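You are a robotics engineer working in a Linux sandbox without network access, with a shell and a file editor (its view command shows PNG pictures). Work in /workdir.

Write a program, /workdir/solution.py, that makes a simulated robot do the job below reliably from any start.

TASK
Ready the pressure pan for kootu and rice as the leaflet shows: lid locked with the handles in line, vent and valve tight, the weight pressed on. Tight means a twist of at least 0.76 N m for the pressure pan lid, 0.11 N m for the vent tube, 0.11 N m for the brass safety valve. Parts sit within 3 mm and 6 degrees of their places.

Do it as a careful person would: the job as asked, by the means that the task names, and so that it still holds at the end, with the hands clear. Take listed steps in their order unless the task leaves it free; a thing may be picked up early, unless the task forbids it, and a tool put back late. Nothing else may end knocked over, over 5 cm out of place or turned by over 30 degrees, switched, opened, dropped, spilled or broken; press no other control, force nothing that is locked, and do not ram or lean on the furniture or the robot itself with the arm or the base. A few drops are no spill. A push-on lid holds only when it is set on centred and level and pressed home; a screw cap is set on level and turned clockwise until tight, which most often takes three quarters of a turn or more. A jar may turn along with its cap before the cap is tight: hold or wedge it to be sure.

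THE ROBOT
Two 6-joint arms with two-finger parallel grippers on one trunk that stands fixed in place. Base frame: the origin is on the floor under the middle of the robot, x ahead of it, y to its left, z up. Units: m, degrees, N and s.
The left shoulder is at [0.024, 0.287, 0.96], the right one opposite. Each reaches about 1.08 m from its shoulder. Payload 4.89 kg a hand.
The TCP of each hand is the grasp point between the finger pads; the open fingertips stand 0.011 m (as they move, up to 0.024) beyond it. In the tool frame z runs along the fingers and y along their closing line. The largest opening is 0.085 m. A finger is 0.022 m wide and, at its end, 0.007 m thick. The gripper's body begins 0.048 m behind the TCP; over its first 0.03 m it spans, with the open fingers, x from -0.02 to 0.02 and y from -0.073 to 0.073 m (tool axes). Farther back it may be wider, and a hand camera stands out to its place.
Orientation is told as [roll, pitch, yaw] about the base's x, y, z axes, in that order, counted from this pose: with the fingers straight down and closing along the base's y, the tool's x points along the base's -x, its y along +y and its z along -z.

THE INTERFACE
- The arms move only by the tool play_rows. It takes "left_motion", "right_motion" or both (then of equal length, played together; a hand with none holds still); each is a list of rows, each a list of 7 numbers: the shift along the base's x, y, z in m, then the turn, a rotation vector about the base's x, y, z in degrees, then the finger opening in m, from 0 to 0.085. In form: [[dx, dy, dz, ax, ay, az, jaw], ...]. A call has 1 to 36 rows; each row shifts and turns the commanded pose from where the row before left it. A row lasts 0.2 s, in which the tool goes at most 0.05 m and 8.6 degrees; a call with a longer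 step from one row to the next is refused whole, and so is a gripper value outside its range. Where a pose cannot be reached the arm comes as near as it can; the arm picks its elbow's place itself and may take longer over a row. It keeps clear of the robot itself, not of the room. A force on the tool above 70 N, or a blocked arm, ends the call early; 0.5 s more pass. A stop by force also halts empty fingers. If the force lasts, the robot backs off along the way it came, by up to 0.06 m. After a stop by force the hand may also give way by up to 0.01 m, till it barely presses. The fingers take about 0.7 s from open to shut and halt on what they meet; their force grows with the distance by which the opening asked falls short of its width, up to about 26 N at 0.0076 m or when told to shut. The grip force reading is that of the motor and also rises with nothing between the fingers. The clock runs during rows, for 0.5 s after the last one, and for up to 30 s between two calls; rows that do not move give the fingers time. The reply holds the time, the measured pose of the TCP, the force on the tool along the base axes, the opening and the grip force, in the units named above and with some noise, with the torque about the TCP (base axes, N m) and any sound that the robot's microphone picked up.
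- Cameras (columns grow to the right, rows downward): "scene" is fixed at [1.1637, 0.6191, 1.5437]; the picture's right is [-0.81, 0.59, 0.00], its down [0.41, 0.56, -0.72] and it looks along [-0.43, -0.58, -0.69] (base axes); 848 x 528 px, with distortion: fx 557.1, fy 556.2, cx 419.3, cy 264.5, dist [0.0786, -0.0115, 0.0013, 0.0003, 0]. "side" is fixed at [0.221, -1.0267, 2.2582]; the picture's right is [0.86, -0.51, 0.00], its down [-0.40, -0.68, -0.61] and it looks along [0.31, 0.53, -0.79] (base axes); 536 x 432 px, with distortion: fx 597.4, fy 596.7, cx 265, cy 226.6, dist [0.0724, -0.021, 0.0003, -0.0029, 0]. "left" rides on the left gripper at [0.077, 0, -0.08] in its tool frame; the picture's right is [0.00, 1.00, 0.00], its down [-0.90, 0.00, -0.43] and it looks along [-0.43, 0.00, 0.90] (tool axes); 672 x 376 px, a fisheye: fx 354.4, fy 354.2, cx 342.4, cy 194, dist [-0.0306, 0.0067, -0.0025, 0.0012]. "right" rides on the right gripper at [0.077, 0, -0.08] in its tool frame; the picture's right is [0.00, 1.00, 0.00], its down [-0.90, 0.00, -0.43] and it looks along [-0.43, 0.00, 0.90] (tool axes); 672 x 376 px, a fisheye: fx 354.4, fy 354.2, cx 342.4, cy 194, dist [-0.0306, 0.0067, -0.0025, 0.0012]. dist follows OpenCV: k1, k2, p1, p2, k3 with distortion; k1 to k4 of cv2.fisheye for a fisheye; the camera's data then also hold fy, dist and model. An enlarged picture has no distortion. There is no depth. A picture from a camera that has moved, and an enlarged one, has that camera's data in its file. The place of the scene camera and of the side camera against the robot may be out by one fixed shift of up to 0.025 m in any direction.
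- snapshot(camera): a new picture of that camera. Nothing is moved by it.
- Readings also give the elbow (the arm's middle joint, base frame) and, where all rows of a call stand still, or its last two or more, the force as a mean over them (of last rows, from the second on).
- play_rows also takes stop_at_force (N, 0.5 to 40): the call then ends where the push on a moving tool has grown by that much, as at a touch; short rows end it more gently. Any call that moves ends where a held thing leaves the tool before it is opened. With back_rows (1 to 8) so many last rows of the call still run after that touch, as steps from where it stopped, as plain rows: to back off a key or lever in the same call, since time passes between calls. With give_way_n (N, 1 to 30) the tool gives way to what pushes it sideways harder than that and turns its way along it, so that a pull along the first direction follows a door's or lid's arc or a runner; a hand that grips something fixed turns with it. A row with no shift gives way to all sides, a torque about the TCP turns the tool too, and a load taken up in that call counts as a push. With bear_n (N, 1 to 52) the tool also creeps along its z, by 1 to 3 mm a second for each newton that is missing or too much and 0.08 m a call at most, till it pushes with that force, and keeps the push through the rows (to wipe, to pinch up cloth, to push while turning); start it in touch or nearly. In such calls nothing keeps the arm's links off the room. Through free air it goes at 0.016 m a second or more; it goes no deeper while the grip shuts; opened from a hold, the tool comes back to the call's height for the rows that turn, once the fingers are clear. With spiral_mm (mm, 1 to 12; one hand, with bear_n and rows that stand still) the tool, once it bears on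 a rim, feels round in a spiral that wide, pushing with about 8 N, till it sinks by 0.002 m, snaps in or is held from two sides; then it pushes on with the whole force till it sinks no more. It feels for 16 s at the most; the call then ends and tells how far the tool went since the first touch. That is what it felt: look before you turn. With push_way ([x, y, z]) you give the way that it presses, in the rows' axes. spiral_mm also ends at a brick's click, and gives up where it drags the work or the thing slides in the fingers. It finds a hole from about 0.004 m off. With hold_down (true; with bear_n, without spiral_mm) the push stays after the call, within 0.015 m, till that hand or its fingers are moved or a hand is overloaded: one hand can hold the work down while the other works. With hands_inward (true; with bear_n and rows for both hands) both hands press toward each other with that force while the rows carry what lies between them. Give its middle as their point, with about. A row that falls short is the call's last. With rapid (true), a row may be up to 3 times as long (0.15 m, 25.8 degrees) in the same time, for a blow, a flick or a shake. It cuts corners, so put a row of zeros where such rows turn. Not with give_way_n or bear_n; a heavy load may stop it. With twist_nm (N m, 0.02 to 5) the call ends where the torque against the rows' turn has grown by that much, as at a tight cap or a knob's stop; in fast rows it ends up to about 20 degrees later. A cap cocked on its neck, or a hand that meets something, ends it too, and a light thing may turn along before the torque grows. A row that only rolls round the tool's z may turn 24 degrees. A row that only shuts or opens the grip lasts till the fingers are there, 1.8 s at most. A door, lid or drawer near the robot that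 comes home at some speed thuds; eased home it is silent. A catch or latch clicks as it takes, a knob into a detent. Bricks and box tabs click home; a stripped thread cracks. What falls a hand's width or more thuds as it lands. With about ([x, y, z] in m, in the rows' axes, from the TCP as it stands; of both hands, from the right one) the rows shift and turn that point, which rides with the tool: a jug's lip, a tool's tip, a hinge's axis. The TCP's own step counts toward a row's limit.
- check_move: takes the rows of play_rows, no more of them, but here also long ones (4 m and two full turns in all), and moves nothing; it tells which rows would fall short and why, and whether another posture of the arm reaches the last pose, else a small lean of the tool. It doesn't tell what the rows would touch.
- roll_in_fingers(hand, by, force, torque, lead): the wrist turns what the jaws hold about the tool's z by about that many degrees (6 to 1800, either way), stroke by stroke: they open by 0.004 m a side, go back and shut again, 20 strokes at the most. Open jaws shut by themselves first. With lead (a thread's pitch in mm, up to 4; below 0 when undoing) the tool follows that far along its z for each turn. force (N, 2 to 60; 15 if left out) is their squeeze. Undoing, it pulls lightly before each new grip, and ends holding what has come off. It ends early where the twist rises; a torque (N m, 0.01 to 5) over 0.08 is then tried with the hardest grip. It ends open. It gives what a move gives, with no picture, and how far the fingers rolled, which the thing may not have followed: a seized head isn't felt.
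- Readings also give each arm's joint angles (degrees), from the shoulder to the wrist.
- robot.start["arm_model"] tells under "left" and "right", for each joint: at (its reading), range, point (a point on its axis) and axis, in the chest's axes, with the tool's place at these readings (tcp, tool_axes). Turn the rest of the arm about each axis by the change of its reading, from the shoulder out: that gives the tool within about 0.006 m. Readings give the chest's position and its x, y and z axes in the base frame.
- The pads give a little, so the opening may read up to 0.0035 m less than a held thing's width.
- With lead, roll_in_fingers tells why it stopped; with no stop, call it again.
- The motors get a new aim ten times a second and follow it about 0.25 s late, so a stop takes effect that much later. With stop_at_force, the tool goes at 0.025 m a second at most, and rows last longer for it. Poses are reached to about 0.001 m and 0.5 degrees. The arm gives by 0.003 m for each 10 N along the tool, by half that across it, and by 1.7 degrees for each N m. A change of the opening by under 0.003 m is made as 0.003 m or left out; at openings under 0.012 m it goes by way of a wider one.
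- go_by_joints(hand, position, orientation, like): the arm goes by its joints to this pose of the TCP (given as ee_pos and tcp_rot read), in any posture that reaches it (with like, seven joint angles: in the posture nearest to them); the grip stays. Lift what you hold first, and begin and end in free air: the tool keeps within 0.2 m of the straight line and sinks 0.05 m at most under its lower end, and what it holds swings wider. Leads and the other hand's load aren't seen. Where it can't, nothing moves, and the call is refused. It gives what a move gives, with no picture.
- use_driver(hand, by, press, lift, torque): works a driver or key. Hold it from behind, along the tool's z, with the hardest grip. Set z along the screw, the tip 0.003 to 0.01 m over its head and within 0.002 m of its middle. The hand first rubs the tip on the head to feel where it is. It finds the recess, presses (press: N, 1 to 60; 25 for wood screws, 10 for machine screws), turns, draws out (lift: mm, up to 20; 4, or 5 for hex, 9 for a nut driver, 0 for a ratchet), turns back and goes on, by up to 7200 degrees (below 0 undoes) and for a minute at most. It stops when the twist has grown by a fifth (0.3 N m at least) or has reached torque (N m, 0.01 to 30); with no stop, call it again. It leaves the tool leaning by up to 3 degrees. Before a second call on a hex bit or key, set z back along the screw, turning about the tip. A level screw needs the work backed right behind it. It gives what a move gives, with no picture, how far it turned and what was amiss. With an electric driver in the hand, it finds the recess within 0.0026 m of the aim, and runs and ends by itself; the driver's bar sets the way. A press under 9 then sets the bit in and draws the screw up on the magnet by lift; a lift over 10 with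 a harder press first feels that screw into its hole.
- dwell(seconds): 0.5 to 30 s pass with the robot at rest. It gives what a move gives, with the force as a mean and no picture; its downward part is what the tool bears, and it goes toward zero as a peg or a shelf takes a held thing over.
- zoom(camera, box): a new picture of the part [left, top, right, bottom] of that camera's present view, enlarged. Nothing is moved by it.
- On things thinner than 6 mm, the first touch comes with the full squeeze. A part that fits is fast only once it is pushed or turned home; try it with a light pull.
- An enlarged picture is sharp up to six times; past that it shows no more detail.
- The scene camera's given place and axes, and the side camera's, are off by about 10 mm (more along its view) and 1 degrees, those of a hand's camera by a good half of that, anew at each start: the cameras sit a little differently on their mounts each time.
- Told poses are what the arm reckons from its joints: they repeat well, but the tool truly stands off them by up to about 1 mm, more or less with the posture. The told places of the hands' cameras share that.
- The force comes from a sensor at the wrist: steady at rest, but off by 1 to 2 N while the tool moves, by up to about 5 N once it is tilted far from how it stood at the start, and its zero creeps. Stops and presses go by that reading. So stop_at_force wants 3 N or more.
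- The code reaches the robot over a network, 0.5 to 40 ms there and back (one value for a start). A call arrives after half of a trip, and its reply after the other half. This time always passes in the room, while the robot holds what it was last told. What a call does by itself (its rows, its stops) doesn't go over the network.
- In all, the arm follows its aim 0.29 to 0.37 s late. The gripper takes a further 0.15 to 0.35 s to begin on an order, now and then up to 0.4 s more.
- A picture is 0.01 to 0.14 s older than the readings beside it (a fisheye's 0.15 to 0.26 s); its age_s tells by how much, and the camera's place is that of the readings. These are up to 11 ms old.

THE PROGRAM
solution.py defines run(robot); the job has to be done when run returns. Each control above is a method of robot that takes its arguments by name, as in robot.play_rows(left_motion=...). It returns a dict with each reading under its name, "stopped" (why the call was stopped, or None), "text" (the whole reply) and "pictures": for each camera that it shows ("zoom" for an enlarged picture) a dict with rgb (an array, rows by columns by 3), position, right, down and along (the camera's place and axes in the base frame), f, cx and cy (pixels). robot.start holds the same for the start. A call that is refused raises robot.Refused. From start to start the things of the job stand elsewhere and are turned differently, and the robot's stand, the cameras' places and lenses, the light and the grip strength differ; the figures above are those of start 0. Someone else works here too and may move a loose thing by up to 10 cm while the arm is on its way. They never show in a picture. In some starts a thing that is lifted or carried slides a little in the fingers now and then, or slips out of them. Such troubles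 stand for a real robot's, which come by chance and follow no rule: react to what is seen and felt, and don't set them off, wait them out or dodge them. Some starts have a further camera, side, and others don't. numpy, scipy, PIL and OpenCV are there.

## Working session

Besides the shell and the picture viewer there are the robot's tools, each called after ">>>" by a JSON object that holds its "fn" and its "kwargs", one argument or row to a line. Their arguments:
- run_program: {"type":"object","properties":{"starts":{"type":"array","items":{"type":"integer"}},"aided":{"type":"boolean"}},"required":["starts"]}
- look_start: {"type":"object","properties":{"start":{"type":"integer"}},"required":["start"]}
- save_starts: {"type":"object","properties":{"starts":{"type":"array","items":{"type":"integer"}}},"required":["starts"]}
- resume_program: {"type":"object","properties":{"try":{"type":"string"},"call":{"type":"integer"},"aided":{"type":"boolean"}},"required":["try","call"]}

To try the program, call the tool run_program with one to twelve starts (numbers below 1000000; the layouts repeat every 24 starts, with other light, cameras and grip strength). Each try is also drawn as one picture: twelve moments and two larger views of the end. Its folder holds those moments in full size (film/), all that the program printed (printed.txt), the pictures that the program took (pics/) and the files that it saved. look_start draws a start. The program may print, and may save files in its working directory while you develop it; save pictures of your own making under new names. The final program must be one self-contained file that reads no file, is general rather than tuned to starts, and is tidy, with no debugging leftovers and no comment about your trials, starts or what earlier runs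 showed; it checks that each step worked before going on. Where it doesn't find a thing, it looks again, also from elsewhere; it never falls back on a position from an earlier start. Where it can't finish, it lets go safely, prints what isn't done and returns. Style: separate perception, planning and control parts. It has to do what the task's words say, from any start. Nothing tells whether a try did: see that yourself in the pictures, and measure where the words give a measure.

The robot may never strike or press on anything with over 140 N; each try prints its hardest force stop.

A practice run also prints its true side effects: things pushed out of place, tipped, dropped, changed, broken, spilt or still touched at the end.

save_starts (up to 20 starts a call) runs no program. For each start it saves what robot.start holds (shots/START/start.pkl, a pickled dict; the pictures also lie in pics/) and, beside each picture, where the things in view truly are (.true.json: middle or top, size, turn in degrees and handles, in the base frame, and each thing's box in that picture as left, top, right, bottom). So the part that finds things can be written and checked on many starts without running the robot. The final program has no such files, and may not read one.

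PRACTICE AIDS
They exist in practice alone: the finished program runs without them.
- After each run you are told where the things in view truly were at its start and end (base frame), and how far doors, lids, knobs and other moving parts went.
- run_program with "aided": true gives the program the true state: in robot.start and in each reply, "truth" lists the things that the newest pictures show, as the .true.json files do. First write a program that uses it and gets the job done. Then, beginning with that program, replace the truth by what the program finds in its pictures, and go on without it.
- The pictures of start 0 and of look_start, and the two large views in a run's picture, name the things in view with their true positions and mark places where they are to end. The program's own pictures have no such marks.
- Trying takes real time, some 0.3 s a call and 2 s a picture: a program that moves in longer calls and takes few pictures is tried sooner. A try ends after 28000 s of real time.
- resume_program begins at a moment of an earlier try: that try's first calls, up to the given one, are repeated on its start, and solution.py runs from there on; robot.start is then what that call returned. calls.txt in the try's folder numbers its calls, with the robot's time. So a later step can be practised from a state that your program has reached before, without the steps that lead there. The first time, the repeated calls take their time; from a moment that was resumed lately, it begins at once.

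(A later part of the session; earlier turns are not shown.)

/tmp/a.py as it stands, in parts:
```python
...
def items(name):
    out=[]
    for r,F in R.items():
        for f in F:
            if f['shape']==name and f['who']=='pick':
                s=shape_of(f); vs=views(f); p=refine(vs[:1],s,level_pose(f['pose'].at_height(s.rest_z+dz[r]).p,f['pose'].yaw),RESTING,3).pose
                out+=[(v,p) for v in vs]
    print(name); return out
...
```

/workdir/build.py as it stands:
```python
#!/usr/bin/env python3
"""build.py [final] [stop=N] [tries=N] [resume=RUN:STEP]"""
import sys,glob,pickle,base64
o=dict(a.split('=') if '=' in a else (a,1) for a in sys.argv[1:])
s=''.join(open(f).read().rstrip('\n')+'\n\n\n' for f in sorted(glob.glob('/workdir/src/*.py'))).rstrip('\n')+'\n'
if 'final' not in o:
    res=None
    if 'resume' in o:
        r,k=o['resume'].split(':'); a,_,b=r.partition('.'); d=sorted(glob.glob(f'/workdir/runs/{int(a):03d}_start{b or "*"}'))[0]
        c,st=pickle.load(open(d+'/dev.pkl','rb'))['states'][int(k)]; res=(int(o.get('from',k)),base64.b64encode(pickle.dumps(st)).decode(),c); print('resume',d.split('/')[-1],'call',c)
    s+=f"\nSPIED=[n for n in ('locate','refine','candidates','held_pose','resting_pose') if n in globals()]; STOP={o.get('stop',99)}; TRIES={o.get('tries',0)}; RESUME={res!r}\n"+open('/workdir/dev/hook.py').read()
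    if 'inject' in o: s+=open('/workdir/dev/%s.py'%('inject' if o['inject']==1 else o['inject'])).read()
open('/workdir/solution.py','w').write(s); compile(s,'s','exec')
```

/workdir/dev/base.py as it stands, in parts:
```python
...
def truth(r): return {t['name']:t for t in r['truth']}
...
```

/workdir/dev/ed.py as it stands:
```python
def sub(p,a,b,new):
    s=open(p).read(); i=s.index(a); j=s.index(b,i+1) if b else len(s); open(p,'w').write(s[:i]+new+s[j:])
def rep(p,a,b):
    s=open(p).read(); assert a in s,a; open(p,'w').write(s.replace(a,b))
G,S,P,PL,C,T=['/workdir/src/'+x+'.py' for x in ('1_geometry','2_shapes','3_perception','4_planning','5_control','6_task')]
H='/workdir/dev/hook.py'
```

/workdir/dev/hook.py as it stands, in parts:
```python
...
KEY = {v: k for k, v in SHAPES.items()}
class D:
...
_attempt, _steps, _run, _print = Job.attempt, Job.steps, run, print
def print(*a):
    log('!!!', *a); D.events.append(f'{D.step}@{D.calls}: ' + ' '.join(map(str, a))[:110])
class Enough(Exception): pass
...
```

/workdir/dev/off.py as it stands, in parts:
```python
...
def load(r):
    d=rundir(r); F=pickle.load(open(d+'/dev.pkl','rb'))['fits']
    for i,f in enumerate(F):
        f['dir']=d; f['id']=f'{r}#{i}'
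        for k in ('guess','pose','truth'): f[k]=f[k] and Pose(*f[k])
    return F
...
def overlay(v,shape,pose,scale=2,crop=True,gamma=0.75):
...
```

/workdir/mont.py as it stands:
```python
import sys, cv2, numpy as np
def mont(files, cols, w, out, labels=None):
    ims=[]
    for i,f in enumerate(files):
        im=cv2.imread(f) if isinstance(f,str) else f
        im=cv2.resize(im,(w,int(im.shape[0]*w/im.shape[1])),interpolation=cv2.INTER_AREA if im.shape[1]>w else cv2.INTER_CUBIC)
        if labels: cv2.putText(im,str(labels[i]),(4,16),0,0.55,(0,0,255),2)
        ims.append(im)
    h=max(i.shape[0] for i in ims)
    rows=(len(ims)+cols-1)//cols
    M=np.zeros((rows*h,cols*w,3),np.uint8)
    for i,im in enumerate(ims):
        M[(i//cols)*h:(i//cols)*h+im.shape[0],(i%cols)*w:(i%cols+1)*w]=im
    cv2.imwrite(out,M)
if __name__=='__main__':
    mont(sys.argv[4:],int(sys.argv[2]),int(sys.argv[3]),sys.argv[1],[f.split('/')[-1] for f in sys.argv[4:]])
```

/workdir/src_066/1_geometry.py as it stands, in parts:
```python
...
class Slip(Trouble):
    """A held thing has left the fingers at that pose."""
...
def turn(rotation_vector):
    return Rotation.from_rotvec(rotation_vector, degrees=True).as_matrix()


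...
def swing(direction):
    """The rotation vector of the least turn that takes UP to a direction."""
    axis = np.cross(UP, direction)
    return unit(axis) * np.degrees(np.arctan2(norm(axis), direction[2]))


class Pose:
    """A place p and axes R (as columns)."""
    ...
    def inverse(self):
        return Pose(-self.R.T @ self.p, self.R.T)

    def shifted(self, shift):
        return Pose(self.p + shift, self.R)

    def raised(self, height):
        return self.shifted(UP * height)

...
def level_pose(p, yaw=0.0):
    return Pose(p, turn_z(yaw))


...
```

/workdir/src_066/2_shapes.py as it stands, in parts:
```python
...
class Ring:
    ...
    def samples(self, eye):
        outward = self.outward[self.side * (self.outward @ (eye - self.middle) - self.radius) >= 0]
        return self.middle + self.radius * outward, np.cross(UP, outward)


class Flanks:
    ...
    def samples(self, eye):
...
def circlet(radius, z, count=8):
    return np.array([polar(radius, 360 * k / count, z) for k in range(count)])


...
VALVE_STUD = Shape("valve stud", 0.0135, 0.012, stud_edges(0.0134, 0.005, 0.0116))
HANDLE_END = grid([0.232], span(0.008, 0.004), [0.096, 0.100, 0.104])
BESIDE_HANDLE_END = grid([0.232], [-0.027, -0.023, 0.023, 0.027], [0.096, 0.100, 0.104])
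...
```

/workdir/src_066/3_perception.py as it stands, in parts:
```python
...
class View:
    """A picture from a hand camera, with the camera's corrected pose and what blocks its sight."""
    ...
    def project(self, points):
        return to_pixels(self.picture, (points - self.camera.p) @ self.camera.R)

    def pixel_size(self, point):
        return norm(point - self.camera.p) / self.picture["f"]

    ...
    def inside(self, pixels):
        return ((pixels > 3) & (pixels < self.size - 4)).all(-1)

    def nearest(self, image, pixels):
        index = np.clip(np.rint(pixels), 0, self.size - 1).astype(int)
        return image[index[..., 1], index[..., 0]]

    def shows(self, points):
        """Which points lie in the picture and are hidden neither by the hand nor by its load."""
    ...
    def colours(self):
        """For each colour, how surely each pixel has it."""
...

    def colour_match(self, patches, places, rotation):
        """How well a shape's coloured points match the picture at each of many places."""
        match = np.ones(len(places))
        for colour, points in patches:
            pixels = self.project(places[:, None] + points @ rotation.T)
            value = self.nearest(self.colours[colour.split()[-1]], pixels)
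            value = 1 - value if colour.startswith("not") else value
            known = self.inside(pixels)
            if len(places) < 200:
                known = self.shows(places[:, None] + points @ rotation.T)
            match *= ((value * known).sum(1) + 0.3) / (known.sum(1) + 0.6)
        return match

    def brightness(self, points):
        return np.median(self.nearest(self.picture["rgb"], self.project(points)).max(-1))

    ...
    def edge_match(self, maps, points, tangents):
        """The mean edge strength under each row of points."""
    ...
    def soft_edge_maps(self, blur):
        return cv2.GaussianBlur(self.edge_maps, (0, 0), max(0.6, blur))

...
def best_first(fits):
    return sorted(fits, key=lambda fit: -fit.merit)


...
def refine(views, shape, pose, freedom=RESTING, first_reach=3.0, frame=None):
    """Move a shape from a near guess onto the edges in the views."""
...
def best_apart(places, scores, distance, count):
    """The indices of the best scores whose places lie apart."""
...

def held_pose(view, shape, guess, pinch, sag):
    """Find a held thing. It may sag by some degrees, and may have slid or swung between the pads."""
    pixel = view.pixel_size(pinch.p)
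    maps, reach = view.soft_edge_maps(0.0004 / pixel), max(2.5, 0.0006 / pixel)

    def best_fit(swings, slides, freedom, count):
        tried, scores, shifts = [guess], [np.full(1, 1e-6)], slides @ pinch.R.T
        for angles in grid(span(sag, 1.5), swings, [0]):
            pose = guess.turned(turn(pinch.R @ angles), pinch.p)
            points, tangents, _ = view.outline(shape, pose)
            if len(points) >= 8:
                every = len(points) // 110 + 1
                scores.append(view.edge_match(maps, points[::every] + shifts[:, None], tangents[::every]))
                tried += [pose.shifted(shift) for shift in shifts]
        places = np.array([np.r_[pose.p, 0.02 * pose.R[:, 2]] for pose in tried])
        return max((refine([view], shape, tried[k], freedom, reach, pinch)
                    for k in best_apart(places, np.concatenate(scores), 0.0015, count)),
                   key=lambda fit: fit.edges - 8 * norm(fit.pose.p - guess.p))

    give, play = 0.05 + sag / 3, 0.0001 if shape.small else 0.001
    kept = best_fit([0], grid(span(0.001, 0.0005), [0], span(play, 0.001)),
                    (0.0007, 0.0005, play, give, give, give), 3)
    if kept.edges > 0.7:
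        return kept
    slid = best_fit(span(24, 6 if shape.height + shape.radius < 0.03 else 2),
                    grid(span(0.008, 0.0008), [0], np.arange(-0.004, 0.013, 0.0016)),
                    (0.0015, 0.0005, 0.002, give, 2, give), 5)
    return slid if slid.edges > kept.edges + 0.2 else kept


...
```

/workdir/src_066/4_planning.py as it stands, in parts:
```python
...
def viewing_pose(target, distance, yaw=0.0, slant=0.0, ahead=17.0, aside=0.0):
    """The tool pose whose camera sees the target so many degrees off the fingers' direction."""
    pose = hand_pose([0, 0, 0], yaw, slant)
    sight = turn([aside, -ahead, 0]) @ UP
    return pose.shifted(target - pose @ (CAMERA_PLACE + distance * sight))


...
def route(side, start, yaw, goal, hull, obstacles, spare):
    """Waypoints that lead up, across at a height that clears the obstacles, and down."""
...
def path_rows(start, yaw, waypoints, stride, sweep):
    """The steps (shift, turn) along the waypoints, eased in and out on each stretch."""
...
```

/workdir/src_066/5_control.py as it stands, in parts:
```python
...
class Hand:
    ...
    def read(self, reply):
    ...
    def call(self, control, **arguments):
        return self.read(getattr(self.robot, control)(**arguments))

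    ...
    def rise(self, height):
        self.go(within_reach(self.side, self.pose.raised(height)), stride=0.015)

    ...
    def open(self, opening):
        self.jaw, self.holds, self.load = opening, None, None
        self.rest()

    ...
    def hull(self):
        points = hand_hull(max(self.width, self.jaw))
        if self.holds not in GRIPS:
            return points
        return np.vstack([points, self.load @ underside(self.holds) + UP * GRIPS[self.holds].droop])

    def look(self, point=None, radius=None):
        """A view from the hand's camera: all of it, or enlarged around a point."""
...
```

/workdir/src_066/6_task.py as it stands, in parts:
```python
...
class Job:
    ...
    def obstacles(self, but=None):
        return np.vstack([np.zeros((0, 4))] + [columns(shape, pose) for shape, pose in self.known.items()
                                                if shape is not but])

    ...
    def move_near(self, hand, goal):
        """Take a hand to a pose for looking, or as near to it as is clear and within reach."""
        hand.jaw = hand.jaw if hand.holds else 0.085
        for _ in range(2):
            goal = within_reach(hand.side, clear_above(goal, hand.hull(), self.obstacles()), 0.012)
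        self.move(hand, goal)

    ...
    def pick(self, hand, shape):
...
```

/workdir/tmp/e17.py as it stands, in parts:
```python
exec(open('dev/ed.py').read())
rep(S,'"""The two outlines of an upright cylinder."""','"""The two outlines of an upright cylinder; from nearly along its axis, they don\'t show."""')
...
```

View /workdir/tmp/a.png

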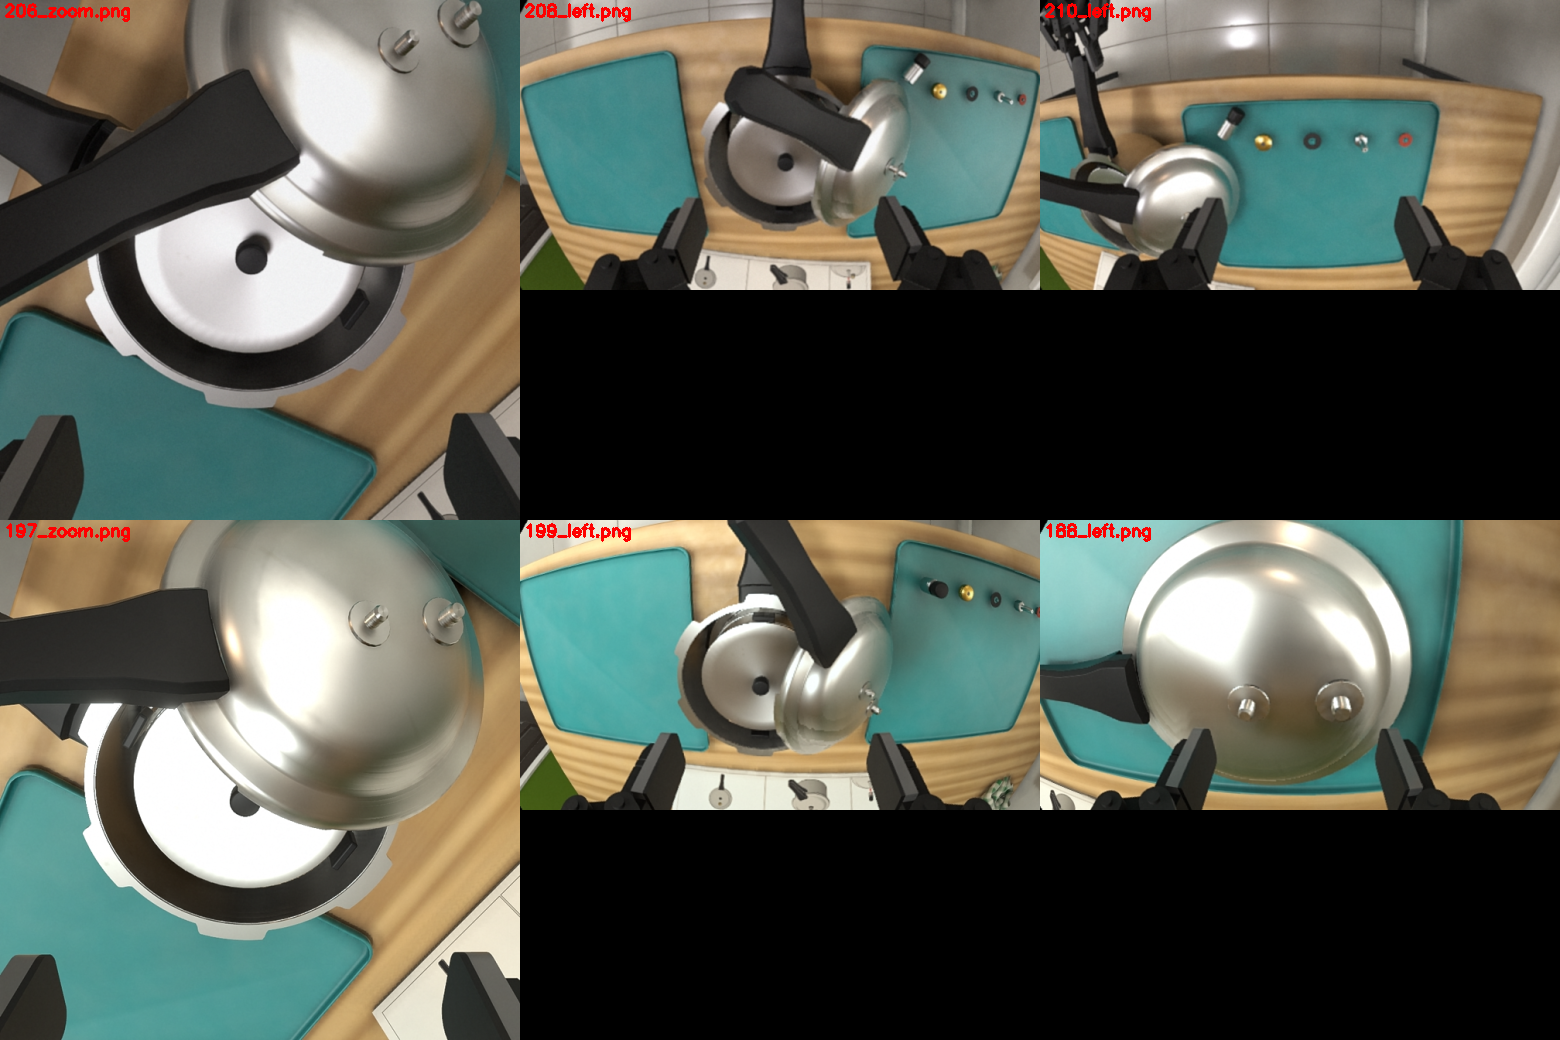

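```bash
cd /workdir
cat > dev/liddrop_t.py <<'EOF'

# ---------------------------------------------------------------- DEV: own drop of the lid, views saved
def let_fall(self, back, aside=0.0):
    hand, seat = self.left, self.known[PAN] @ level_pose(UP * LID_FOOT, LID_START)
    goal = (seat.raised(0.022) @ hand.load.inverse()).shifted([aside, 0, 0])
    way = route(hand.side, hand.pose, hand.wound, goal, hand.hull(), self.obstacles(), 0.006)[:2]
    rows = path_rows(hand.pose, hand.wound, way, 0.03, 8.0)
    k = len(rows) - int(back) - 1
    first = [[*map(float, r), 0.0] for r in rows[:k]]
    part = [[*map(float, rows[k] * (1 - back % 1)), 0.0]]
    rest = [[*map(float, r), 0.075] for r in rows[k + 1:k + 4]] + [[0.0] * 6 + [0.075]] * 3
    hand.call("play_rows", left_motion=first + part + rest)
    s = Slip(LID, hand.pose @ hand.load); hand.holds = hand.load = None; hand.jaw = 0.075
    return s
def carry_lid(self):
    h = self.left
    self.pick(h, LID)
    s = let_fall(self, BACK)
    h.rise(0.13); h.rest(5)
    target = ((s.pose.p + self.known[PAN].p) / 2 + [0, 0.04, 0]) * [1, 1, 0] + UP * 0.85
    out = []
    for d, yaw, ahead in ((0.34, -40, 12), (0.40, -90, 38), (0.40, -20, 38), (0.40, -55, 30)):
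        self.move_near(h, viewing_pose(target, d, yaw, ahead=ahead))
        for v in (h.look(), h.look(target, 0.19)):
            out.append(dict(pic=v.picture, corr=(h.correction.p, h.correction.R), tool=(v.tool.p, v.tool.R), opening=v.opening, gains=v.gains))
    pickle.dump(dict(views=out, truth={KEY[k]: v for k, v in D.truth.items()}, lost=(s.pose.p, s.pose.R), pan=(self.known[PAN].p, self.known[PAN].R)), open('views.pkl', 'wb'))
    _print(D.truth[LID], s.pose.p * 1000, self.known[PAN].p * 1000)
    raise Enough()
Job.carry_lid = carry_lid
EOF
cat > ld.sh <<'EOF'
#!/bin/bash
# ld.sh RUN.START BACK
cd /workdir; (cat dev/liddrop_t.py; echo "BACK=$2") > dev/liddrop.py; ./build.py inject=liddrop resume=$1:8
EOF
chmod +x ld.sh; ./ld.sh 57.521 5
```

```text
resume 057_start521 call 147
```

```bash
cd /workdir && sed -i 's/_print(D.truth\[LID\], s.pose.p \* 1000, self.known\[PAN\].p \* 1000)/import os; t = D.truth[LID]; _print(BACK, t["centre"], t["yaw"], t["tilt"], t["foot_top_z"], (s.pose.p - self.known[PAN].p) * 1000, os.getcwd())/' dev/liddrop_t.py && ./ld.sh 57.521 "5.0"
```

```text
resume 057_start521 call 147
```

>>> {"fn": "resume_program", "kwargs": {
  "try": "057_start521",
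  "call": 147,
  "aided": true
}}

```text
start 521: the program ran to its end; ended at 356 s after 28 calls; force stops 0; side effects: small cooker is still touched; picture: runs/077_start521/film.png
truly, at the start (base frame, m): pressure pan middle [0.799, 0.044, 0.796], turned -177.0 degrees; lifting trivet middle [0.714, -0.189, 0.794], turned -87.0 degrees; rice pan middle [0.715, -0.387, 0.766], turned -87.0 degrees; cabbage pan middle [0.888, -0.198, 0.766], turned -87.0 degrees; flat pan cover middle [0.887, -0.378, 0.755], turned -87.0 degrees; red washer middle [0.688, 0.502, 0.754], turned -88.0 degrees; black washer middle [0.693, 0.362, 0.754], turned -88.0 degrees; pressure pan lid middle [0.853, 0.368, 0.769], turned -88.0 degrees; vent tube middle [0.691, 0.432, 0.765], turned -88.0 degrees; brass safety valve middle [0.695, 0.292, 0.752], turned -88.0 degrees; small whistle weight middle [0.698, 0.222, 0.767], turned -88.0 degrees; teal tray middle [0.803, 0.366, 0.748], turned -88.0 degrees; teal tray middle [0.797, -0.283, 0.746], turned -87.0 degrees
truly, at the end (base frame, m): pressure pan middle [0.735, 0.045, 0.796], turned -179.0 degrees; lifting trivet middle [0.802, 0.046, 0.795], turned 1.0 degrees; rice pan middle [0.802, 0.045, 0.774], turned -84.0 degrees; cabbage pan middle [0.803, 0.046, 0.813], turned -85.0 degrees; flat pan cover middle [0.803, 0.046, 0.841], turned -86.0 degrees; red washer middle [0.688, 0.502, 0.754], turned -88.0 degrees; black washer middle [0.693, 0.362, 0.754], turned -88.0 degrees; pressure pan lid middle [0.777, 0.132, 0.864], turned -137.0 degrees; vent tube middle [0.691, 0.432, 0.765], turned -88.0 degrees; brass safety valve middle [0.695, 0.292, 0.752], turned -88.0 degrees; small whistle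 weight middle [0.698, 0.222, 0.767], turned -88.0 degrees; teal tray middle [0.797, -0.283, 0.746], turned -87.0 degrees; teal tray middle [0.803, 0.366, 0.748], turned -88.0 degrees
5.0 [0.777, 0.132, 0.864] -137.0 41 [0.717, 1.011] [  3.7  41.1 138.4] /workdir/runs/077_start521
 | calls 175 pics 14 115s
```

```bash
cd /workdir && ./ld.sh 57.521 "{78:2.5,79:3.6,80:6.3,81:7.6,82:9,83:10.4}[int(__import__('os').getcwd().split('/')[-1][:3])]"
```

```text
resume 057_start521 call 147
```

>>> {"fn": "resume_program", "kwargs": {
  "try": "057_start521",
  "call": 147,
  "aided": true
}}

```text
start 521: the program ran to its end; ended at 357 s after 28 calls; force stops 0; side effects: small cooker is still touched; picture: runs/078_start521/film.png
truly, at the start (base frame, m): pressure pan middle [0.799, 0.044, 0.796], turned -177.0 degrees; lifting trivet middle [0.714, -0.189, 0.794], turned -87.0 degrees; rice pan middle [0.715, -0.387, 0.766], turned -87.0 degrees; cabbage pan middle [0.888, -0.198, 0.766], turned -87.0 degrees; flat pan cover middle [0.887, -0.378, 0.755], turned -87.0 degrees; red washer middle [0.688, 0.502, 0.754], turned -88.0 degrees; black washer middle [0.693, 0.362, 0.754], turned -88.0 degrees; pressure pan lid middle [0.853, 0.368, 0.769], turned -88.0 degrees; vent tube middle [0.691, 0.432, 0.765], turned -88.0 degrees; brass safety valve middle [0.695, 0.292, 0.752], turned -88.0 degrees; small whistle weight middle [0.698, 0.222, 0.767], turned -88.0 degrees; teal tray middle [0.803, 0.366, 0.748], turned -88.0 degrees; teal tray middle [0.797, -0.283, 0.746], turned -87.0 degrees
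truly, at the end (base frame, m): pressure pan middle [0.735, 0.045, 0.796], turned -179.0 degrees; lifting trivet middle [0.802, 0.047, 0.795], turned 1.0 degrees; rice pan middle [0.802, 0.045, 0.774], turned -84.0 degrees; cabbage pan middle [0.802, 0.046, 0.813], turned -85.0 degrees; flat pan cover middle [0.802, 0.047, 0.841], turned -86.0 degrees; red washer middle [0.688, 0.502, 0.754], turned -88.0 degrees; black washer middle [0.693, 0.362, 0.754], turned -88.0 degrees; pressure pan lid middle [0.78, 0.13, 0.865], turned -127.0 degrees; vent tube middle [0.691, 0.432, 0.765], turned -88.0 degrees; brass safety valve middle [0.695, 0.292, 0.752], turned -88.0 degrees; small whistle weight middle [0.698, 0.222, 0.767], turned -88.0 degrees; teal tray middle [0.797, -0.283, 0.746], turned -87.0 degrees; teal tray middle [0.803, 0.366, 0.748], turned -88.0 degrees
2.5 [0.78, 0.13, 0.865] -127.0 41 [0.72, 1.011] [  2.1  13.5 139.2] /workdir/runs/078_start521
 | calls 175 pics 14 116s
```

>>> {"fn": "resume_program", "kwargs": {
  "try": "057_start521",
  "call": 147,
  "aided": true
}}

```text
start 521: the program ran to its end; ended at 356 s after 28 calls; force stops 0; side effects: small cooker is still touched; picture: runs/079_start521/film.png
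truly, at the start (base frame, m): pressure pan middle [0.799, 0.044, 0.796], turned -177.0 degrees; lifting trivet middle [0.714, -0.189, 0.794], turned -87.0 degrees; rice pan middle [0.715, -0.387, 0.766], turned -87.0 degrees; cabbage pan middle [0.888, -0.198, 0.766], turned -87.0 degrees; flat pan cover middle [0.887, -0.378, 0.755], turned -87.0 degrees; red washer middle [0.688, 0.502, 0.754], turned -88.0 degrees; black washer middle [0.693, 0.362, 0.754], turned -88.0 degrees; pressure pan lid middle [0.853, 0.368, 0.769], turned -88.0 degrees; vent tube middle [0.691, 0.432, 0.765], turned -88.0 degrees; brass safety valve middle [0.695, 0.292, 0.752], turned -88.0 degrees; small whistle weight middle [0.698, 0.222, 0.767], turned -88.0 degrees; teal tray middle [0.803, 0.366, 0.748], turned -88.0 degrees; teal tray middle [0.797, -0.283, 0.746], turned -87.0 degrees
truly, at the end (base frame, m): pressure pan middle [0.735, 0.045, 0.796], turned -179.0 degrees; lifting trivet middle [0.802, 0.047, 0.795], turned 1.0 degrees; rice pan middle [0.802, 0.045, 0.774], turned -84.0 degrees; cabbage pan middle [0.802, 0.046, 0.813], turned -85.0 degrees; flat pan cover middle [0.802, 0.047, 0.841], turned -86.0 degrees; red washer middle [0.688, 0.502, 0.754], turned -88.0 degrees; black washer middle [0.693, 0.363, 0.754], turned -88.0 degrees; pressure pan lid middle [0.76, 0.141, 0.857], turned -150.0 degrees; vent tube middle [0.691, 0.433, 0.765], turned -88.0 degrees; brass safety valve middle [0.695, 0.293, 0.752], turned -88.0 degrees; small whistle weight middle [0.698, 0.223, 0.767], turned -88.0 degrees; teal tray middle [0.797, -0.283, 0.746], turned -87.0 degrees; teal tray middle [0.803, 0.367, 0.748], turned -88.0 degrees
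3.6 [0.76, 0.141, 0.857] -150.0 40 [0.717, 0.997] [  1.6  15.4 139.1] /workdir/runs/079_start521
 | calls 175 pics 14 99s
```

>>> {"fn": "resume_program", "kwargs": {
  "try": "057_start521",
  "call": 147,
  "aided": true
}}

```text
start 521: the program ran to its end; ended at 356 s after 28 calls; force stops 0; side effects: small cooker is still touched; picture: runs/080_start521/film.png
truly, at the start (base frame, m): pressure pan middle [0.799, 0.044, 0.796], turned -177.0 degrees; lifting trivet middle [0.714, -0.189, 0.794], turned -87.0 degrees; rice pan middle [0.715, -0.387, 0.766], turned -87.0 degrees; cabbage pan middle [0.888, -0.198, 0.766], turned -87.0 degrees; flat pan cover middle [0.887, -0.378, 0.755], turned -87.0 degrees; red washer middle [0.688, 0.502, 0.754], turned -88.0 degrees; black washer middle [0.693, 0.362, 0.754], turned -88.0 degrees; pressure pan lid middle [0.853, 0.368, 0.769], turned -88.0 degrees; vent tube middle [0.691, 0.432, 0.765], turned -88.0 degrees; brass safety valve middle [0.695, 0.292, 0.752], turned -88.0 degrees; small whistle weight middle [0.698, 0.222, 0.767], turned -88.0 degrees; teal tray middle [0.803, 0.366, 0.748], turned -88.0 degrees; teal tray middle [0.797, -0.283, 0.746], turned -87.0 degrees
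truly, at the end (base frame, m): pressure pan middle [0.735, 0.045, 0.796], turned -179.0 degrees; lifting trivet middle [0.802, 0.046, 0.795], turned 1.0 degrees; rice pan middle [0.802, 0.045, 0.774], turned -84.0 degrees; cabbage pan middle [0.803, 0.046, 0.813], turned -85.0 degrees; flat pan cover middle [0.803, 0.047, 0.841], turned -86.0 degrees; red washer middle [0.688, 0.502, 0.754], turned -88.0 degrees; black washer middle [0.693, 0.362, 0.754], turned -88.0 degrees; pressure pan lid middle [0.774, 0.128, 0.866], turned -139.0 degrees; vent tube middle [0.691, 0.432, 0.765], turned -88.0 degrees; brass safety valve middle [0.695, 0.292, 0.752], turned -88.0 degrees; small whistle weight middle [0.698, 0.222, 0.767], turned -88.0 degrees; teal tray middle [0.797, -0.283, 0.746], turned -87.0 degrees; teal tray middle [0.803, 0.366, 0.748], turned -88.0 degrees
6.3 [0.774, 0.128, 0.866] -139.0 42 [0.717, 1.015] [  8.4  74.6 138.5] /workdir/runs/080_start521
 | calls 175 pics 14 104s
```

>>> {"fn": "resume_program", "kwargs": {
  "try": "057_start521",
  "call": 147,
  "aided": true
}}

```text
start 521: the program ran to its end; ended at 356 s after 28 calls; force stops 0; side effects: small cooker is still touched; picture: runs/081_start521/film.png
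truly, at the start (base frame, m): pressure pan middle [0.799, 0.044, 0.796], turned -177.0 degrees; lifting trivet middle [0.714, -0.189, 0.794], turned -87.0 degrees; rice pan middle [0.715, -0.387, 0.766], turned -87.0 degrees; cabbage pan middle [0.888, -0.198, 0.766], turned -87.0 degrees; flat pan cover middle [0.887, -0.378, 0.755], turned -87.0 degrees; red washer middle [0.688, 0.502, 0.754], turned -88.0 degrees; black washer middle [0.693, 0.362, 0.754], turned -88.0 degrees; pressure pan lid middle [0.853, 0.368, 0.769], turned -88.0 degrees; vent tube middle [0.691, 0.432, 0.765], turned -88.0 degrees; brass safety valve middle [0.695, 0.292, 0.752], turned -88.0 degrees; small whistle weight middle [0.698, 0.222, 0.767], turned -88.0 degrees; teal tray middle [0.803, 0.366, 0.748], turned -88.0 degrees; teal tray middle [0.797, -0.283, 0.746], turned -87.0 degrees
truly, at the end (base frame, m): pressure pan middle [0.735, 0.045, 0.796], turned -179.0 degrees; lifting trivet middle [0.802, 0.047, 0.795], turned 1.0 degrees; rice pan middle [0.802, 0.045, 0.774], turned -84.0 degrees; cabbage pan middle [0.803, 0.046, 0.813], turned -85.0 degrees; flat pan cover middle [0.803, 0.047, 0.841], turned -86.0 degrees; red washer middle [0.688, 0.502, 0.754], turned -88.0 degrees; black washer middle [0.693, 0.362, 0.754], turned -88.0 degrees; pressure pan lid middle [0.791, 0.155, 0.861], turned -135.0 degrees; vent tube middle [0.691, 0.432, 0.765], turned -88.0 degrees; brass safety valve middle [0.695, 0.292, 0.752], turned -88.0 degrees; small whistle weight middle [0.698, 0.222, 0.767], turned -88.0 degrees; teal tray middle [0.803, 0.366, 0.748], turned -88.0 degrees; teal tray middle [0.797, -0.283, 0.746], turned -87.0 degrees
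7.6 [0.791, 0.155, 0.861] -135.0 40 [0.719, 1.003] [ 13.  110.6 139.1] /workdir/runs/081_start521
 | calls 175 pics 14 107s
```

>>> {"fn": "resume_program", "kwargs": {
  "try": "057_start521",
  "call": 147,
  "aided": true
}}

```text
start 521: the program ran to its end; ended at 355 s after 28 calls; force stops 0; side effects: small cooker is still touched; picture: runs/082_start521/film.png
truly, at the start (base frame, m): pressure pan middle [0.799, 0.044, 0.796], turned -177.0 degrees; lifting trivet middle [0.714, -0.189, 0.794], turned -87.0 degrees; rice pan middle [0.715, -0.387, 0.766], turned -87.0 degrees; cabbage pan middle [0.888, -0.198, 0.766], turned -87.0 degrees; flat pan cover middle [0.887, -0.378, 0.755], turned -87.0 degrees; red washer middle [0.688, 0.502, 0.754], turned -88.0 degrees; black washer middle [0.693, 0.362, 0.754], turned -88.0 degrees; pressure pan lid middle [0.853, 0.368, 0.769], turned -88.0 degrees; vent tube middle [0.691, 0.432, 0.765], turned -88.0 degrees; brass safety valve middle [0.695, 0.292, 0.752], turned -88.0 degrees; small whistle weight middle [0.698, 0.222, 0.767], turned -88.0 degrees; teal tray middle [0.803, 0.366, 0.748], turned -88.0 degrees; teal tray middle [0.797, -0.283, 0.746], turned -87.0 degrees
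truly, at the end (base frame, m): pressure pan middle [0.735, 0.045, 0.796], turned -179.0 degrees; lifting trivet middle [0.802, 0.046, 0.795], turned 1.0 degrees; rice pan middle [0.802, 0.045, 0.774], turned -84.0 degrees; cabbage pan middle [0.803, 0.046, 0.813], turned -85.0 degrees; flat pan cover middle [0.803, 0.047, 0.841], turned -86.0 degrees; red washer middle [0.688, 0.502, 0.754], turned -88.0 degrees; black washer middle [0.693, 0.362, 0.754], turned -88.0 degrees; pressure pan lid middle [0.798, 0.196, 0.841], turned -127.0 degrees; vent tube middle [0.691, 0.432, 0.765], turned -88.0 degrees; brass safety valve middle [0.695, 0.292, 0.752], turned -88.0 degrees; small whistle weight middle [0.698, 0.222, 0.767], turned -88.0 degrees; teal tray middle [0.803, 0.366, 0.748], turned -88.0 degrees; teal tray middle [0.797, -0.283, 0.746], turned -87.0 degrees
9 [0.798, 0.196, 0.841] -127.0 29 [0.725, 0.957] [ 18.4 149.3 139.1] /workdir/runs/082_start521
 | calls 175 pics 14 108s
```

>>> {"fn": "resume_program", "kwargs": {
  "try": "057_start521",
  "call": 147,
  "aided": true
}}

```text
start 521: the program ran to its end; ended at 355 s after 28 calls; force stops 0; side effects: small cooker is still touched; picture: runs/083_start521/film.png
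truly, at the start (base frame, m): pressure pan middle [0.799, 0.044, 0.796], turned -177.0 degrees; lifting trivet middle [0.714, -0.189, 0.794], turned -87.0 degrees; rice pan middle [0.715, -0.387, 0.766], turned -87.0 degrees; cabbage pan middle [0.888, -0.198, 0.766], turned -87.0 degrees; flat pan cover middle [0.887, -0.378, 0.755], turned -87.0 degrees; red washer middle [0.688, 0.502, 0.754], turned -88.0 degrees; black washer middle [0.693, 0.362, 0.754], turned -88.0 degrees; pressure pan lid middle [0.853, 0.368, 0.769], turned -88.0 degrees; vent tube middle [0.691, 0.432, 0.765], turned -88.0 degrees; brass safety valve middle [0.695, 0.292, 0.752], turned -88.0 degrees; small whistle weight middle [0.698, 0.222, 0.767], turned -88.0 degrees; teal tray middle [0.803, 0.366, 0.748], turned -88.0 degrees; teal tray middle [0.797, -0.283, 0.746], turned -87.0 degrees
truly, at the end (base frame, m): pressure pan middle [0.735, 0.045, 0.796], turned -179.0 degrees; lifting trivet middle [0.802, 0.047, 0.795], turned 1.0 degrees; rice pan middle [0.802, 0.045, 0.774], turned -84.0 degrees; cabbage pan middle [0.802, 0.046, 0.813], turned -85.0 degrees; flat pan cover middle [0.802, 0.047, 0.841], turned -86.0 degrees; red washer middle [0.688, 0.502, 0.754], turned -88.0 degrees; black washer middle [0.693, 0.362, 0.754], turned -88.0 degrees; pressure pan lid middle [0.806, 0.21, 0.837], turned -116.0 degrees; vent tube middle [0.691, 0.432, 0.765], turned -88.0 degrees; brass safety valve middle [0.696, 0.292, 0.752], turned -88.0 degrees; small whistle weight middle [0.698, 0.222, 0.767], turned -88.0 degrees; teal tray middle [0.803, 0.366, 0.748], turned -88.0 degrees; teal tray middle [0.797, -0.283, 0.746], turned -87.0 degrees
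10.4 [0.806, 0.21, 0.837] -116.0 25 [0.74, 0.934] [ 22.7 187.4 139.4] /workdir/runs/083_start521
 | calls 175 pics 14 98s
```

```bash
cd /workdir && mkdir -p tmp/ld && for n in 077 078 079 080 081 082 083; do cp runs/${n}_start521/views.pkl tmp/ld/$n.pkl; done; cat dev/off.py; python3 - <<'EOF'
import pickle,sys
sys.path.insert(0,'/workdir')
from mont import mont
ims=[]
for n in ('077','079','083'):
    d=pickle.load(open(f'tmp/ld/{n}.pkl','rb'))
    ims+=[v['pic']['rgb'][:,:,::-1].copy() for v in d['views'][1::2]]
    print([v['tool'][0] for v in d['views'][1::2]], [v['pic']['f'] for v in d['views'][1::2]])
mont(ims,4,380,'tmp/a.png')
EOF
```

```text
"""offline tools: from off import *; F=load(run); views(F[i]); overlay(...)"""
import pickle,glob,sys,time
sys.path.insert(0,'/workdir')
from mont import mont
exec(''.join(open(f).read() for f in sorted(glob.glob('/workdir/src/[1234]_*.py'))))
np.set_printoptions(precision=2,suppress=True,linewidth=200)
def rundir(r):
    a,_,b=str(r).partition('.'); return sorted(glob.glob(f'/workdir/runs/{int(a):03d}_start{b or "*"}'))[0]
def load(r):
    d=rundir(r); F=pickle.load(open(d+'/dev.pkl','rb'))['fits']
    for i,f in enumerate(F):
        f['dir']=d; f['id']=f'{r}#{i}'
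        for k in ('guess','pose','truth'): f[k]=f[k] and Pose(*f[k])
    return F
def shape_of(f): return globals()[f['shape']]
import json
_J={}
def picfile(d,pic):
    key=lambda c: np.r_[np.array(c['position'])*1000,np.array(c['right'])*100,c['f'],c['cx'],c['cy']]
    if d not in _J:
        fs=sorted(x for x in glob.glob(d+'/pics/*.json') if 'true' not in x); _J[d]=(fs,np.array([key(json.load(open(x))) for x in fs]))
    fs,K=_J[d]; e=norm(K-key(pic)); ok=[x[:-4]+'png' for x,q in zip(fs,e) if q<e.min()+1e-6]
    return ([x for x in ok if pic.get('file','?') in x] or ok)[-1]
def views(f):
    out=[]
    for v in f['views']:
        pic=dict(v['pic']); pic['rgb']=cv2.imread(picfile(f['dir'],pic))[:,:,::-1].copy()
        w=View(pic,Pose([0,0,0]),Pose(*v['tool']),v['opening'],v.get('gains',1)); w.camera=Pose(*v['camera'])
        w.blocked=np.unpackbits(v['blocked'])[:w.blocked.size].reshape(w.blocked.shape); out.append(w)
    return out
def overlay(v,shape,pose,scale=2,crop=True,gamma=0.75):
    im=cv2.resize(v.picture['rgb'][:,:,::-1],None,fx=scale,fy=scale,interpolation=cv2.INTER_CUBIC)
    im=(255*(im/255.)**gamma).astype(np.uint8)
    P,T,_=v.outline(shape,pose)
    if not len(P): return im
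    slack=0.9+0.00012/v.pixel_size(pose.p); _,o,s=v.edge_offsets(P,T,slack); uv=(v.project(P)+.5)*scale-.5
    for q,ok in zip(uv,(abs(o)<slack)&(s>0.9)): cv2.circle(im,tuple(int(round(x*4)) for x in q),6,(0,255,0) if ok else (0,0,255),-1,cv2.LINE_AA,2)
    if crop:
        c=(uv.max(0)+uv.min(0))/2; h=(uv.max(0)-uv.min(0)).max()/2*1.15+10
        im=im[max(0,int(c[1]-h)):int(c[1]+h),max(0,int(c[0]-h)):int(c[0]+h)]
    return im
if __name__=='__main__':
    cols,w=int(sys.argv[1]),int(sys.argv[2]); ims=[];L=[]
    for a in sys.argv[3:]:
        r,ids=a.split(':'); F=load(r)
        for i in ids.split(','):
            f=F[int(i)]
            for v in views(f)[-2:]: ims.append(overlay(v,shape_of(f),f['pose'])); L.append(f"{f['id']} {f['shape']} {f['e']:.2f}")
    mont(ims,cols,w,'/workdir/tmp/a.png',L)
[array([0.8093, 0.1028, 1.1027]), array([0.8044, 0.2769, 1.0854]), array([0.6444, 0.1653, 1.0849]), array([0.7337, 0.2076, 1.1168])] [519.2, 626.4, 626.4, 626.4]
[array([0.8085, 0.0895, 1.1026]), array([0.8026, 0.2633, 1.0849]), array([0.6441, 0.1518, 1.0855]), array([0.7319, 0.1945, 1.116 ])] [517.2, 626.4, 626.4, 628.8]
[array([0.8182, 0.1759, 1.103 ]), array([0.8132, 0.3497, 1.0847]), array([0.6551, 0.2381, 1.0856]), array([0.7429, 0.2807, 1.1166])] [521.0, 628.8, 628.8, 628.8]
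```

View /workdir/tmp/a.png

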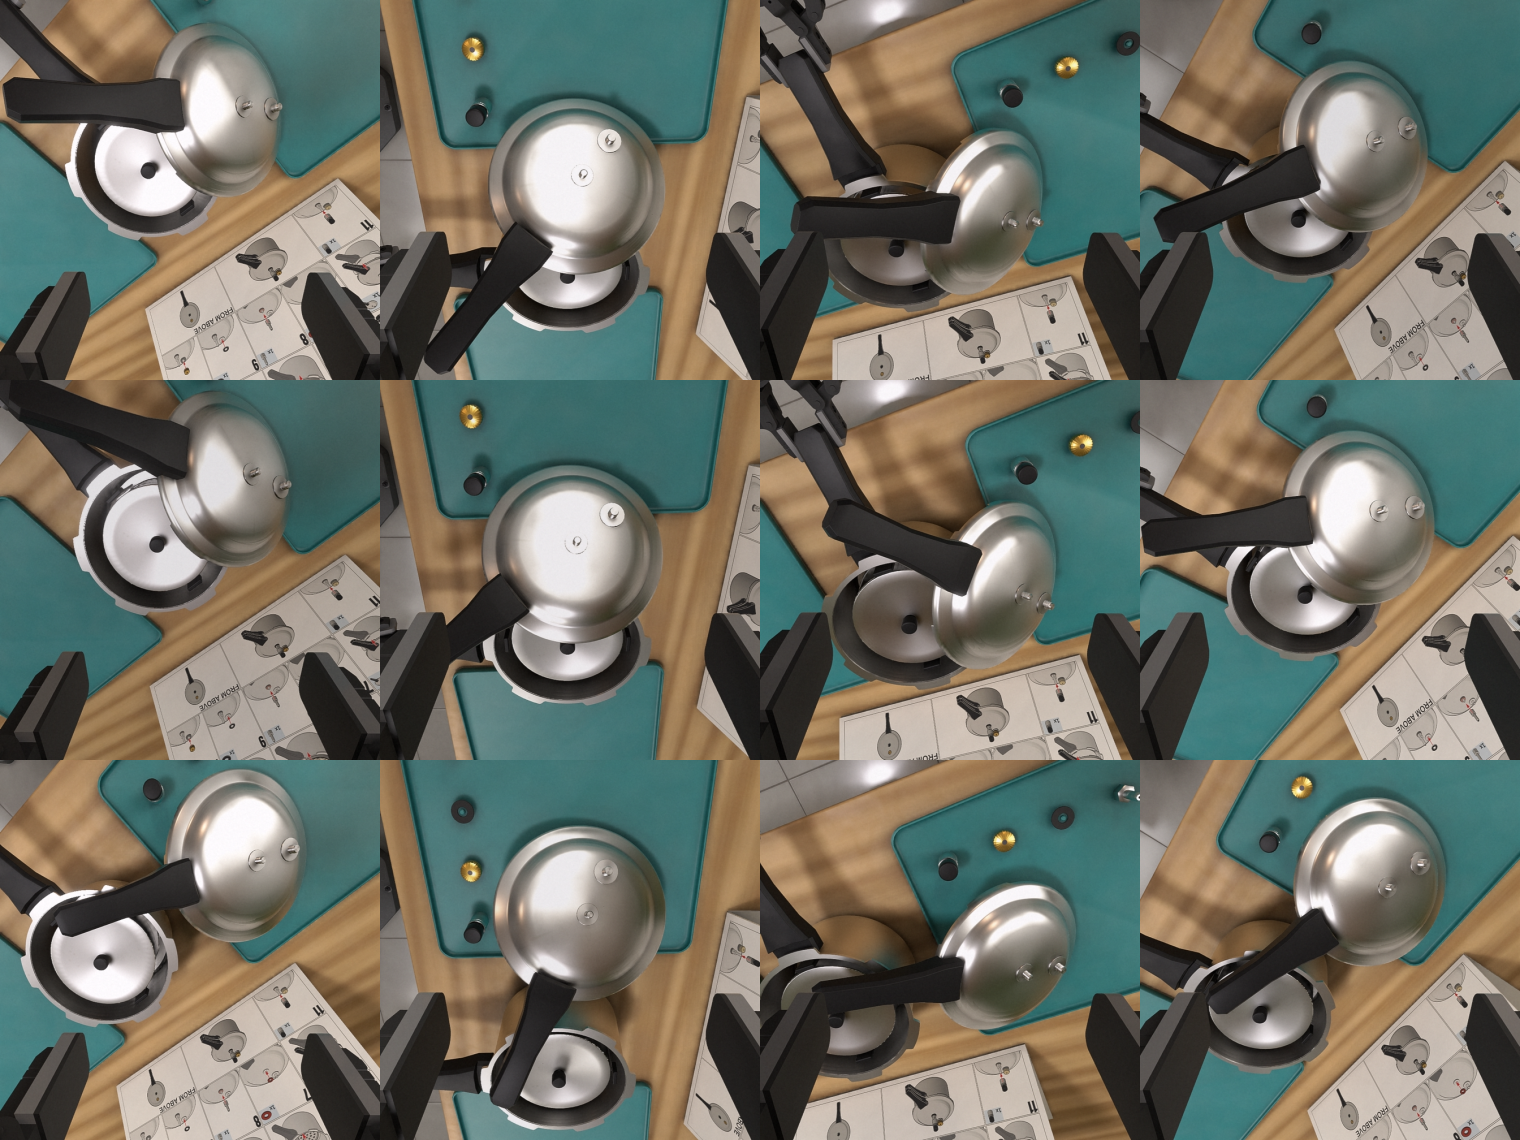

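```bash
cd /workdir && python3 - <<'EOF'
exec(open('dev/ed.py').read())
sub(P,'    def colour_match(self','    def brightness(self','''    def colour_match(self, patches, places, rotation):
        """How well a shape's coloured points match the picture at each of many places (and rotations)."""
        match = np.ones(len(places))
        for colour, points in patches:
            points = places[:, None] + points @ np.swapaxes(rotation, -1, -2)
            pixels = self.project(points)
            value = self.nearest(self.colours[colour.split()[-1]], pixels)
            value = 1 - value if colour.startswith("not") else value
            known = self.shows(points) if len(places) < 200 else self.inside(pixels)
            match *= ((value * known).sum(1) + 0.3) / (known.sum(1) + 0.6)
        return match

''')
rep(P,'''def held_pose(view''','''def fallen_pose(views, shape, guess, colours):
    """Find a thing that may lean any way, in views from several sides.

    Poses are strewn widely about the guess, then ever more closely about those that match best.
    """
    random = np.random.default_rng(0)
    points, tangents = (values[::3] for values in shape.samples(UP))
    lever = vec(1, 1, 1, *[np.degrees(1 / shape.radius)] * 3)       # turns count by their way at the rim

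    def match(states, blur):
        places, axes = guess.p + states[:, :3], turn((states * lever)[:, 3:]) @ guess.R
        turned, score = np.swapaxes(axes, 1, 2), 1.0
        for view in views:
            maps = view.soft_edge_maps(blur / view.pixel_size(guess.p))
            score *= view.edge_match(maps, places[:, None] + points @ turned, tangents @ turned)
            score *= view.colour_match(colours, places, axes)
        return score

    states = random.uniform(-1, 1, (12000, 6)) * [0.1, 0.15, 0.07, 0.1, 0.1, 0.11]
    for spread in np.geomspace(0.016, 0.001, 12):
        best = states[best_apart(states, match(states, min(0.004, spread / 2)), 2 * spread, 60)]
        states = np.vstack([best, np.repeat(best, 50, 0) + random.normal(0, spread / 1.5, (3000, 6))])
    poses = [Pose(guess.p + state[:3], turn(state[3:]) @ guess.R) for state in best[:4] * lever]
    return best_first(refine(views, shape, pose, LOOSE, 5.0) for pose in poses)[0]


def held_pose(view''')
rep(S,'''HANDLE_END = grid''','''LID_COLOURS = LID.marks + [("steel", np.vstack([circlet(0.03, 0.037, 6), circlet(0.065, 0.032, 12)]))]
HANDLE_END = grid''') if 'LID_COLOURS' not in open(S).read() else 0
EOF
grep -n "LID_COLOURS" src/*.py
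cat > dev/fallen.py <<'EOF'
import sys; sys.path.insert(0,'/workdir/dev')
from off import *
def sample(f):
    d=pickle.load(open(f,'rb'))
    d['V']=[View(v['pic'],Pose(*v['corr']),Pose(*v['tool']),v['opening'],v['gains']) for v in d['views']]
    d['lost']=Pose(*d['lost']); d['pan']=Pose(*d['pan']); return d
if __name__=='__main__':
    ims=[]
    for f in sorted(glob.glob('/workdir/tmp/ld/*.pkl')):
        d=sample(f); t=d['truth']['LID']
        for use in eval(sys.argv[1]):
            V=[d['V'][k] for k in use]
            guess=level_pose(d['pan'].p+[0,0.11,0.06],d['lost'].yaw+10)
            t0=time.time(); fit=fallen_pose(V,LID,guess,LID_COLOURS)
            print(f[-7:],use,'e%.2f c%.2f'%(fit.edges,fit.colours),(fit.pose@vec(.0645,0,.025)-t['centre'])*1000,'tilt %.1f/%d'%(fit.pose.tilt,t['tilt']),(fit.pose.p-d['pan'].p)*1000,swing(fit.pose.R[:,2]),'%.0f'%fit.pose.yaw,'%.1fs'%(time.time()-t0))
        ims.append(overlay(V[0],LID,fit.pose))
    mont(ims,4,380,'/workdir/tmp/a.png')
EOF
python3 dev/fallen.py "[(1,3),(0,2)]"
```

```text
src/2_shapes.py:240:LID_COLOURS = LID.marks + [("steel", np.vstack([circlet(0.03, 0.037, 6), circlet(0.065, 0.032, 12)]))]
src/2_shapes.py:242:BESIDE_LID_COLOURS = LID.marks + [("steel", np.vstack([circlet(0.03, 0.037, 6), circlet(0.065, 0.032, 12)]))]
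077.pkl (1, 3) e0.69 c0.95 [ 0.99  1.21 -0.31] tilt 41.7/41 [ 12.38 105.89  68.22] [-41.13   6.61   0.  ] -130 5.2s
077.pkl (0, 2) e0.51 c0.94 [ 0.19  0.01 -2.39] tilt 41.0/41 [ 11.82 105.23  66.51] [-40.44   6.54   0.  ] -130 6.0s
078.pkl (1, 3) e0.62 c0.95 [2.01 0.98 1.52] tilt 41.7/41 [  8.57 109.2   68.53] [-41.44   4.51   0.  ] -120 4.5s
078.pkl (0, 2) e0.50 c0.94 [ 0.64 -0.12 -2.83] tilt 40.9/41 [  8.23 108.45  64.84] [-40.67   4.43   0.  ] -121 6.4s
079.pkl (1, 3) e0.61 c0.93 [ 0.12  0.   -0.42] tilt 39.7/40 [  6.65 107.67  69.17] [-39.51   4.04   0.  ] -143 5.1s
079.pkl (0, 2) e0.53 c0.94 [-0.68 -0.71 -2.48] tilt 39.0/40 [  6.01 107.15  67.33] [-38.77   4.3    0.  ] -143 6.4s
080.pkl (1, 3) e0.71 c0.95 [ 0.99  1.39 -0.91] tilt 42.5/42 [ 10.86 100.93  70.03] [-42.11   6.     0.  ] -131 4.9s
080.pkl (0, 2) e0.54 c0.95 [-0.09 -0.68 -3.75] tilt 41.6/42 [10.03 99.57 67.6 ] [-41.13   6.05   0.  ] -131 5.8s
081.pkl (1, 3) e0.68 c0.95 [ 0.48  0.78 -0.99] tilt 39.6/40 [ 23.69 131.2   64.02] [-38.78   8.21   0.  ] -129 4.9s
081.pkl (0, 2) e0.57 c0.93 [-0.23  0.2  -3.01] tilt 39.5/40 [ 23.15 130.74  62.14] [-38.63   8.11   0.  ] -129 6.3s
082.pkl (1, 3) e0.68 c0.95 [ 0.59  0.87 -1.18] tilt 29.0/29 [ 30.11 184.99  50.02] [-28.8    3.64   0.  ] -124 5.0s
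082.pkl (0, 2) e0.58 c0.95 [-0.41 -0.41 -3.8 ] tilt 28.1/29 [ 29.12 184.39  47.88] [-27.87   3.83   0.  ] -124 6.3s
083.pkl (1, 3) e0.66 c0.95 [ 0.37  0.62 -0.41] tilt 25.3/25 [ 26.83 206.55  46.58] [-23.67   8.84   0.  ] -116 4.4s
083.pkl (0, 2) e0.62 c0.95 [-0.26  1.42 -0.36] tilt 25.8/25 [ 26.12 206.88  46.21] [-24.15   9.04   0.  ] -116 5.9s
```

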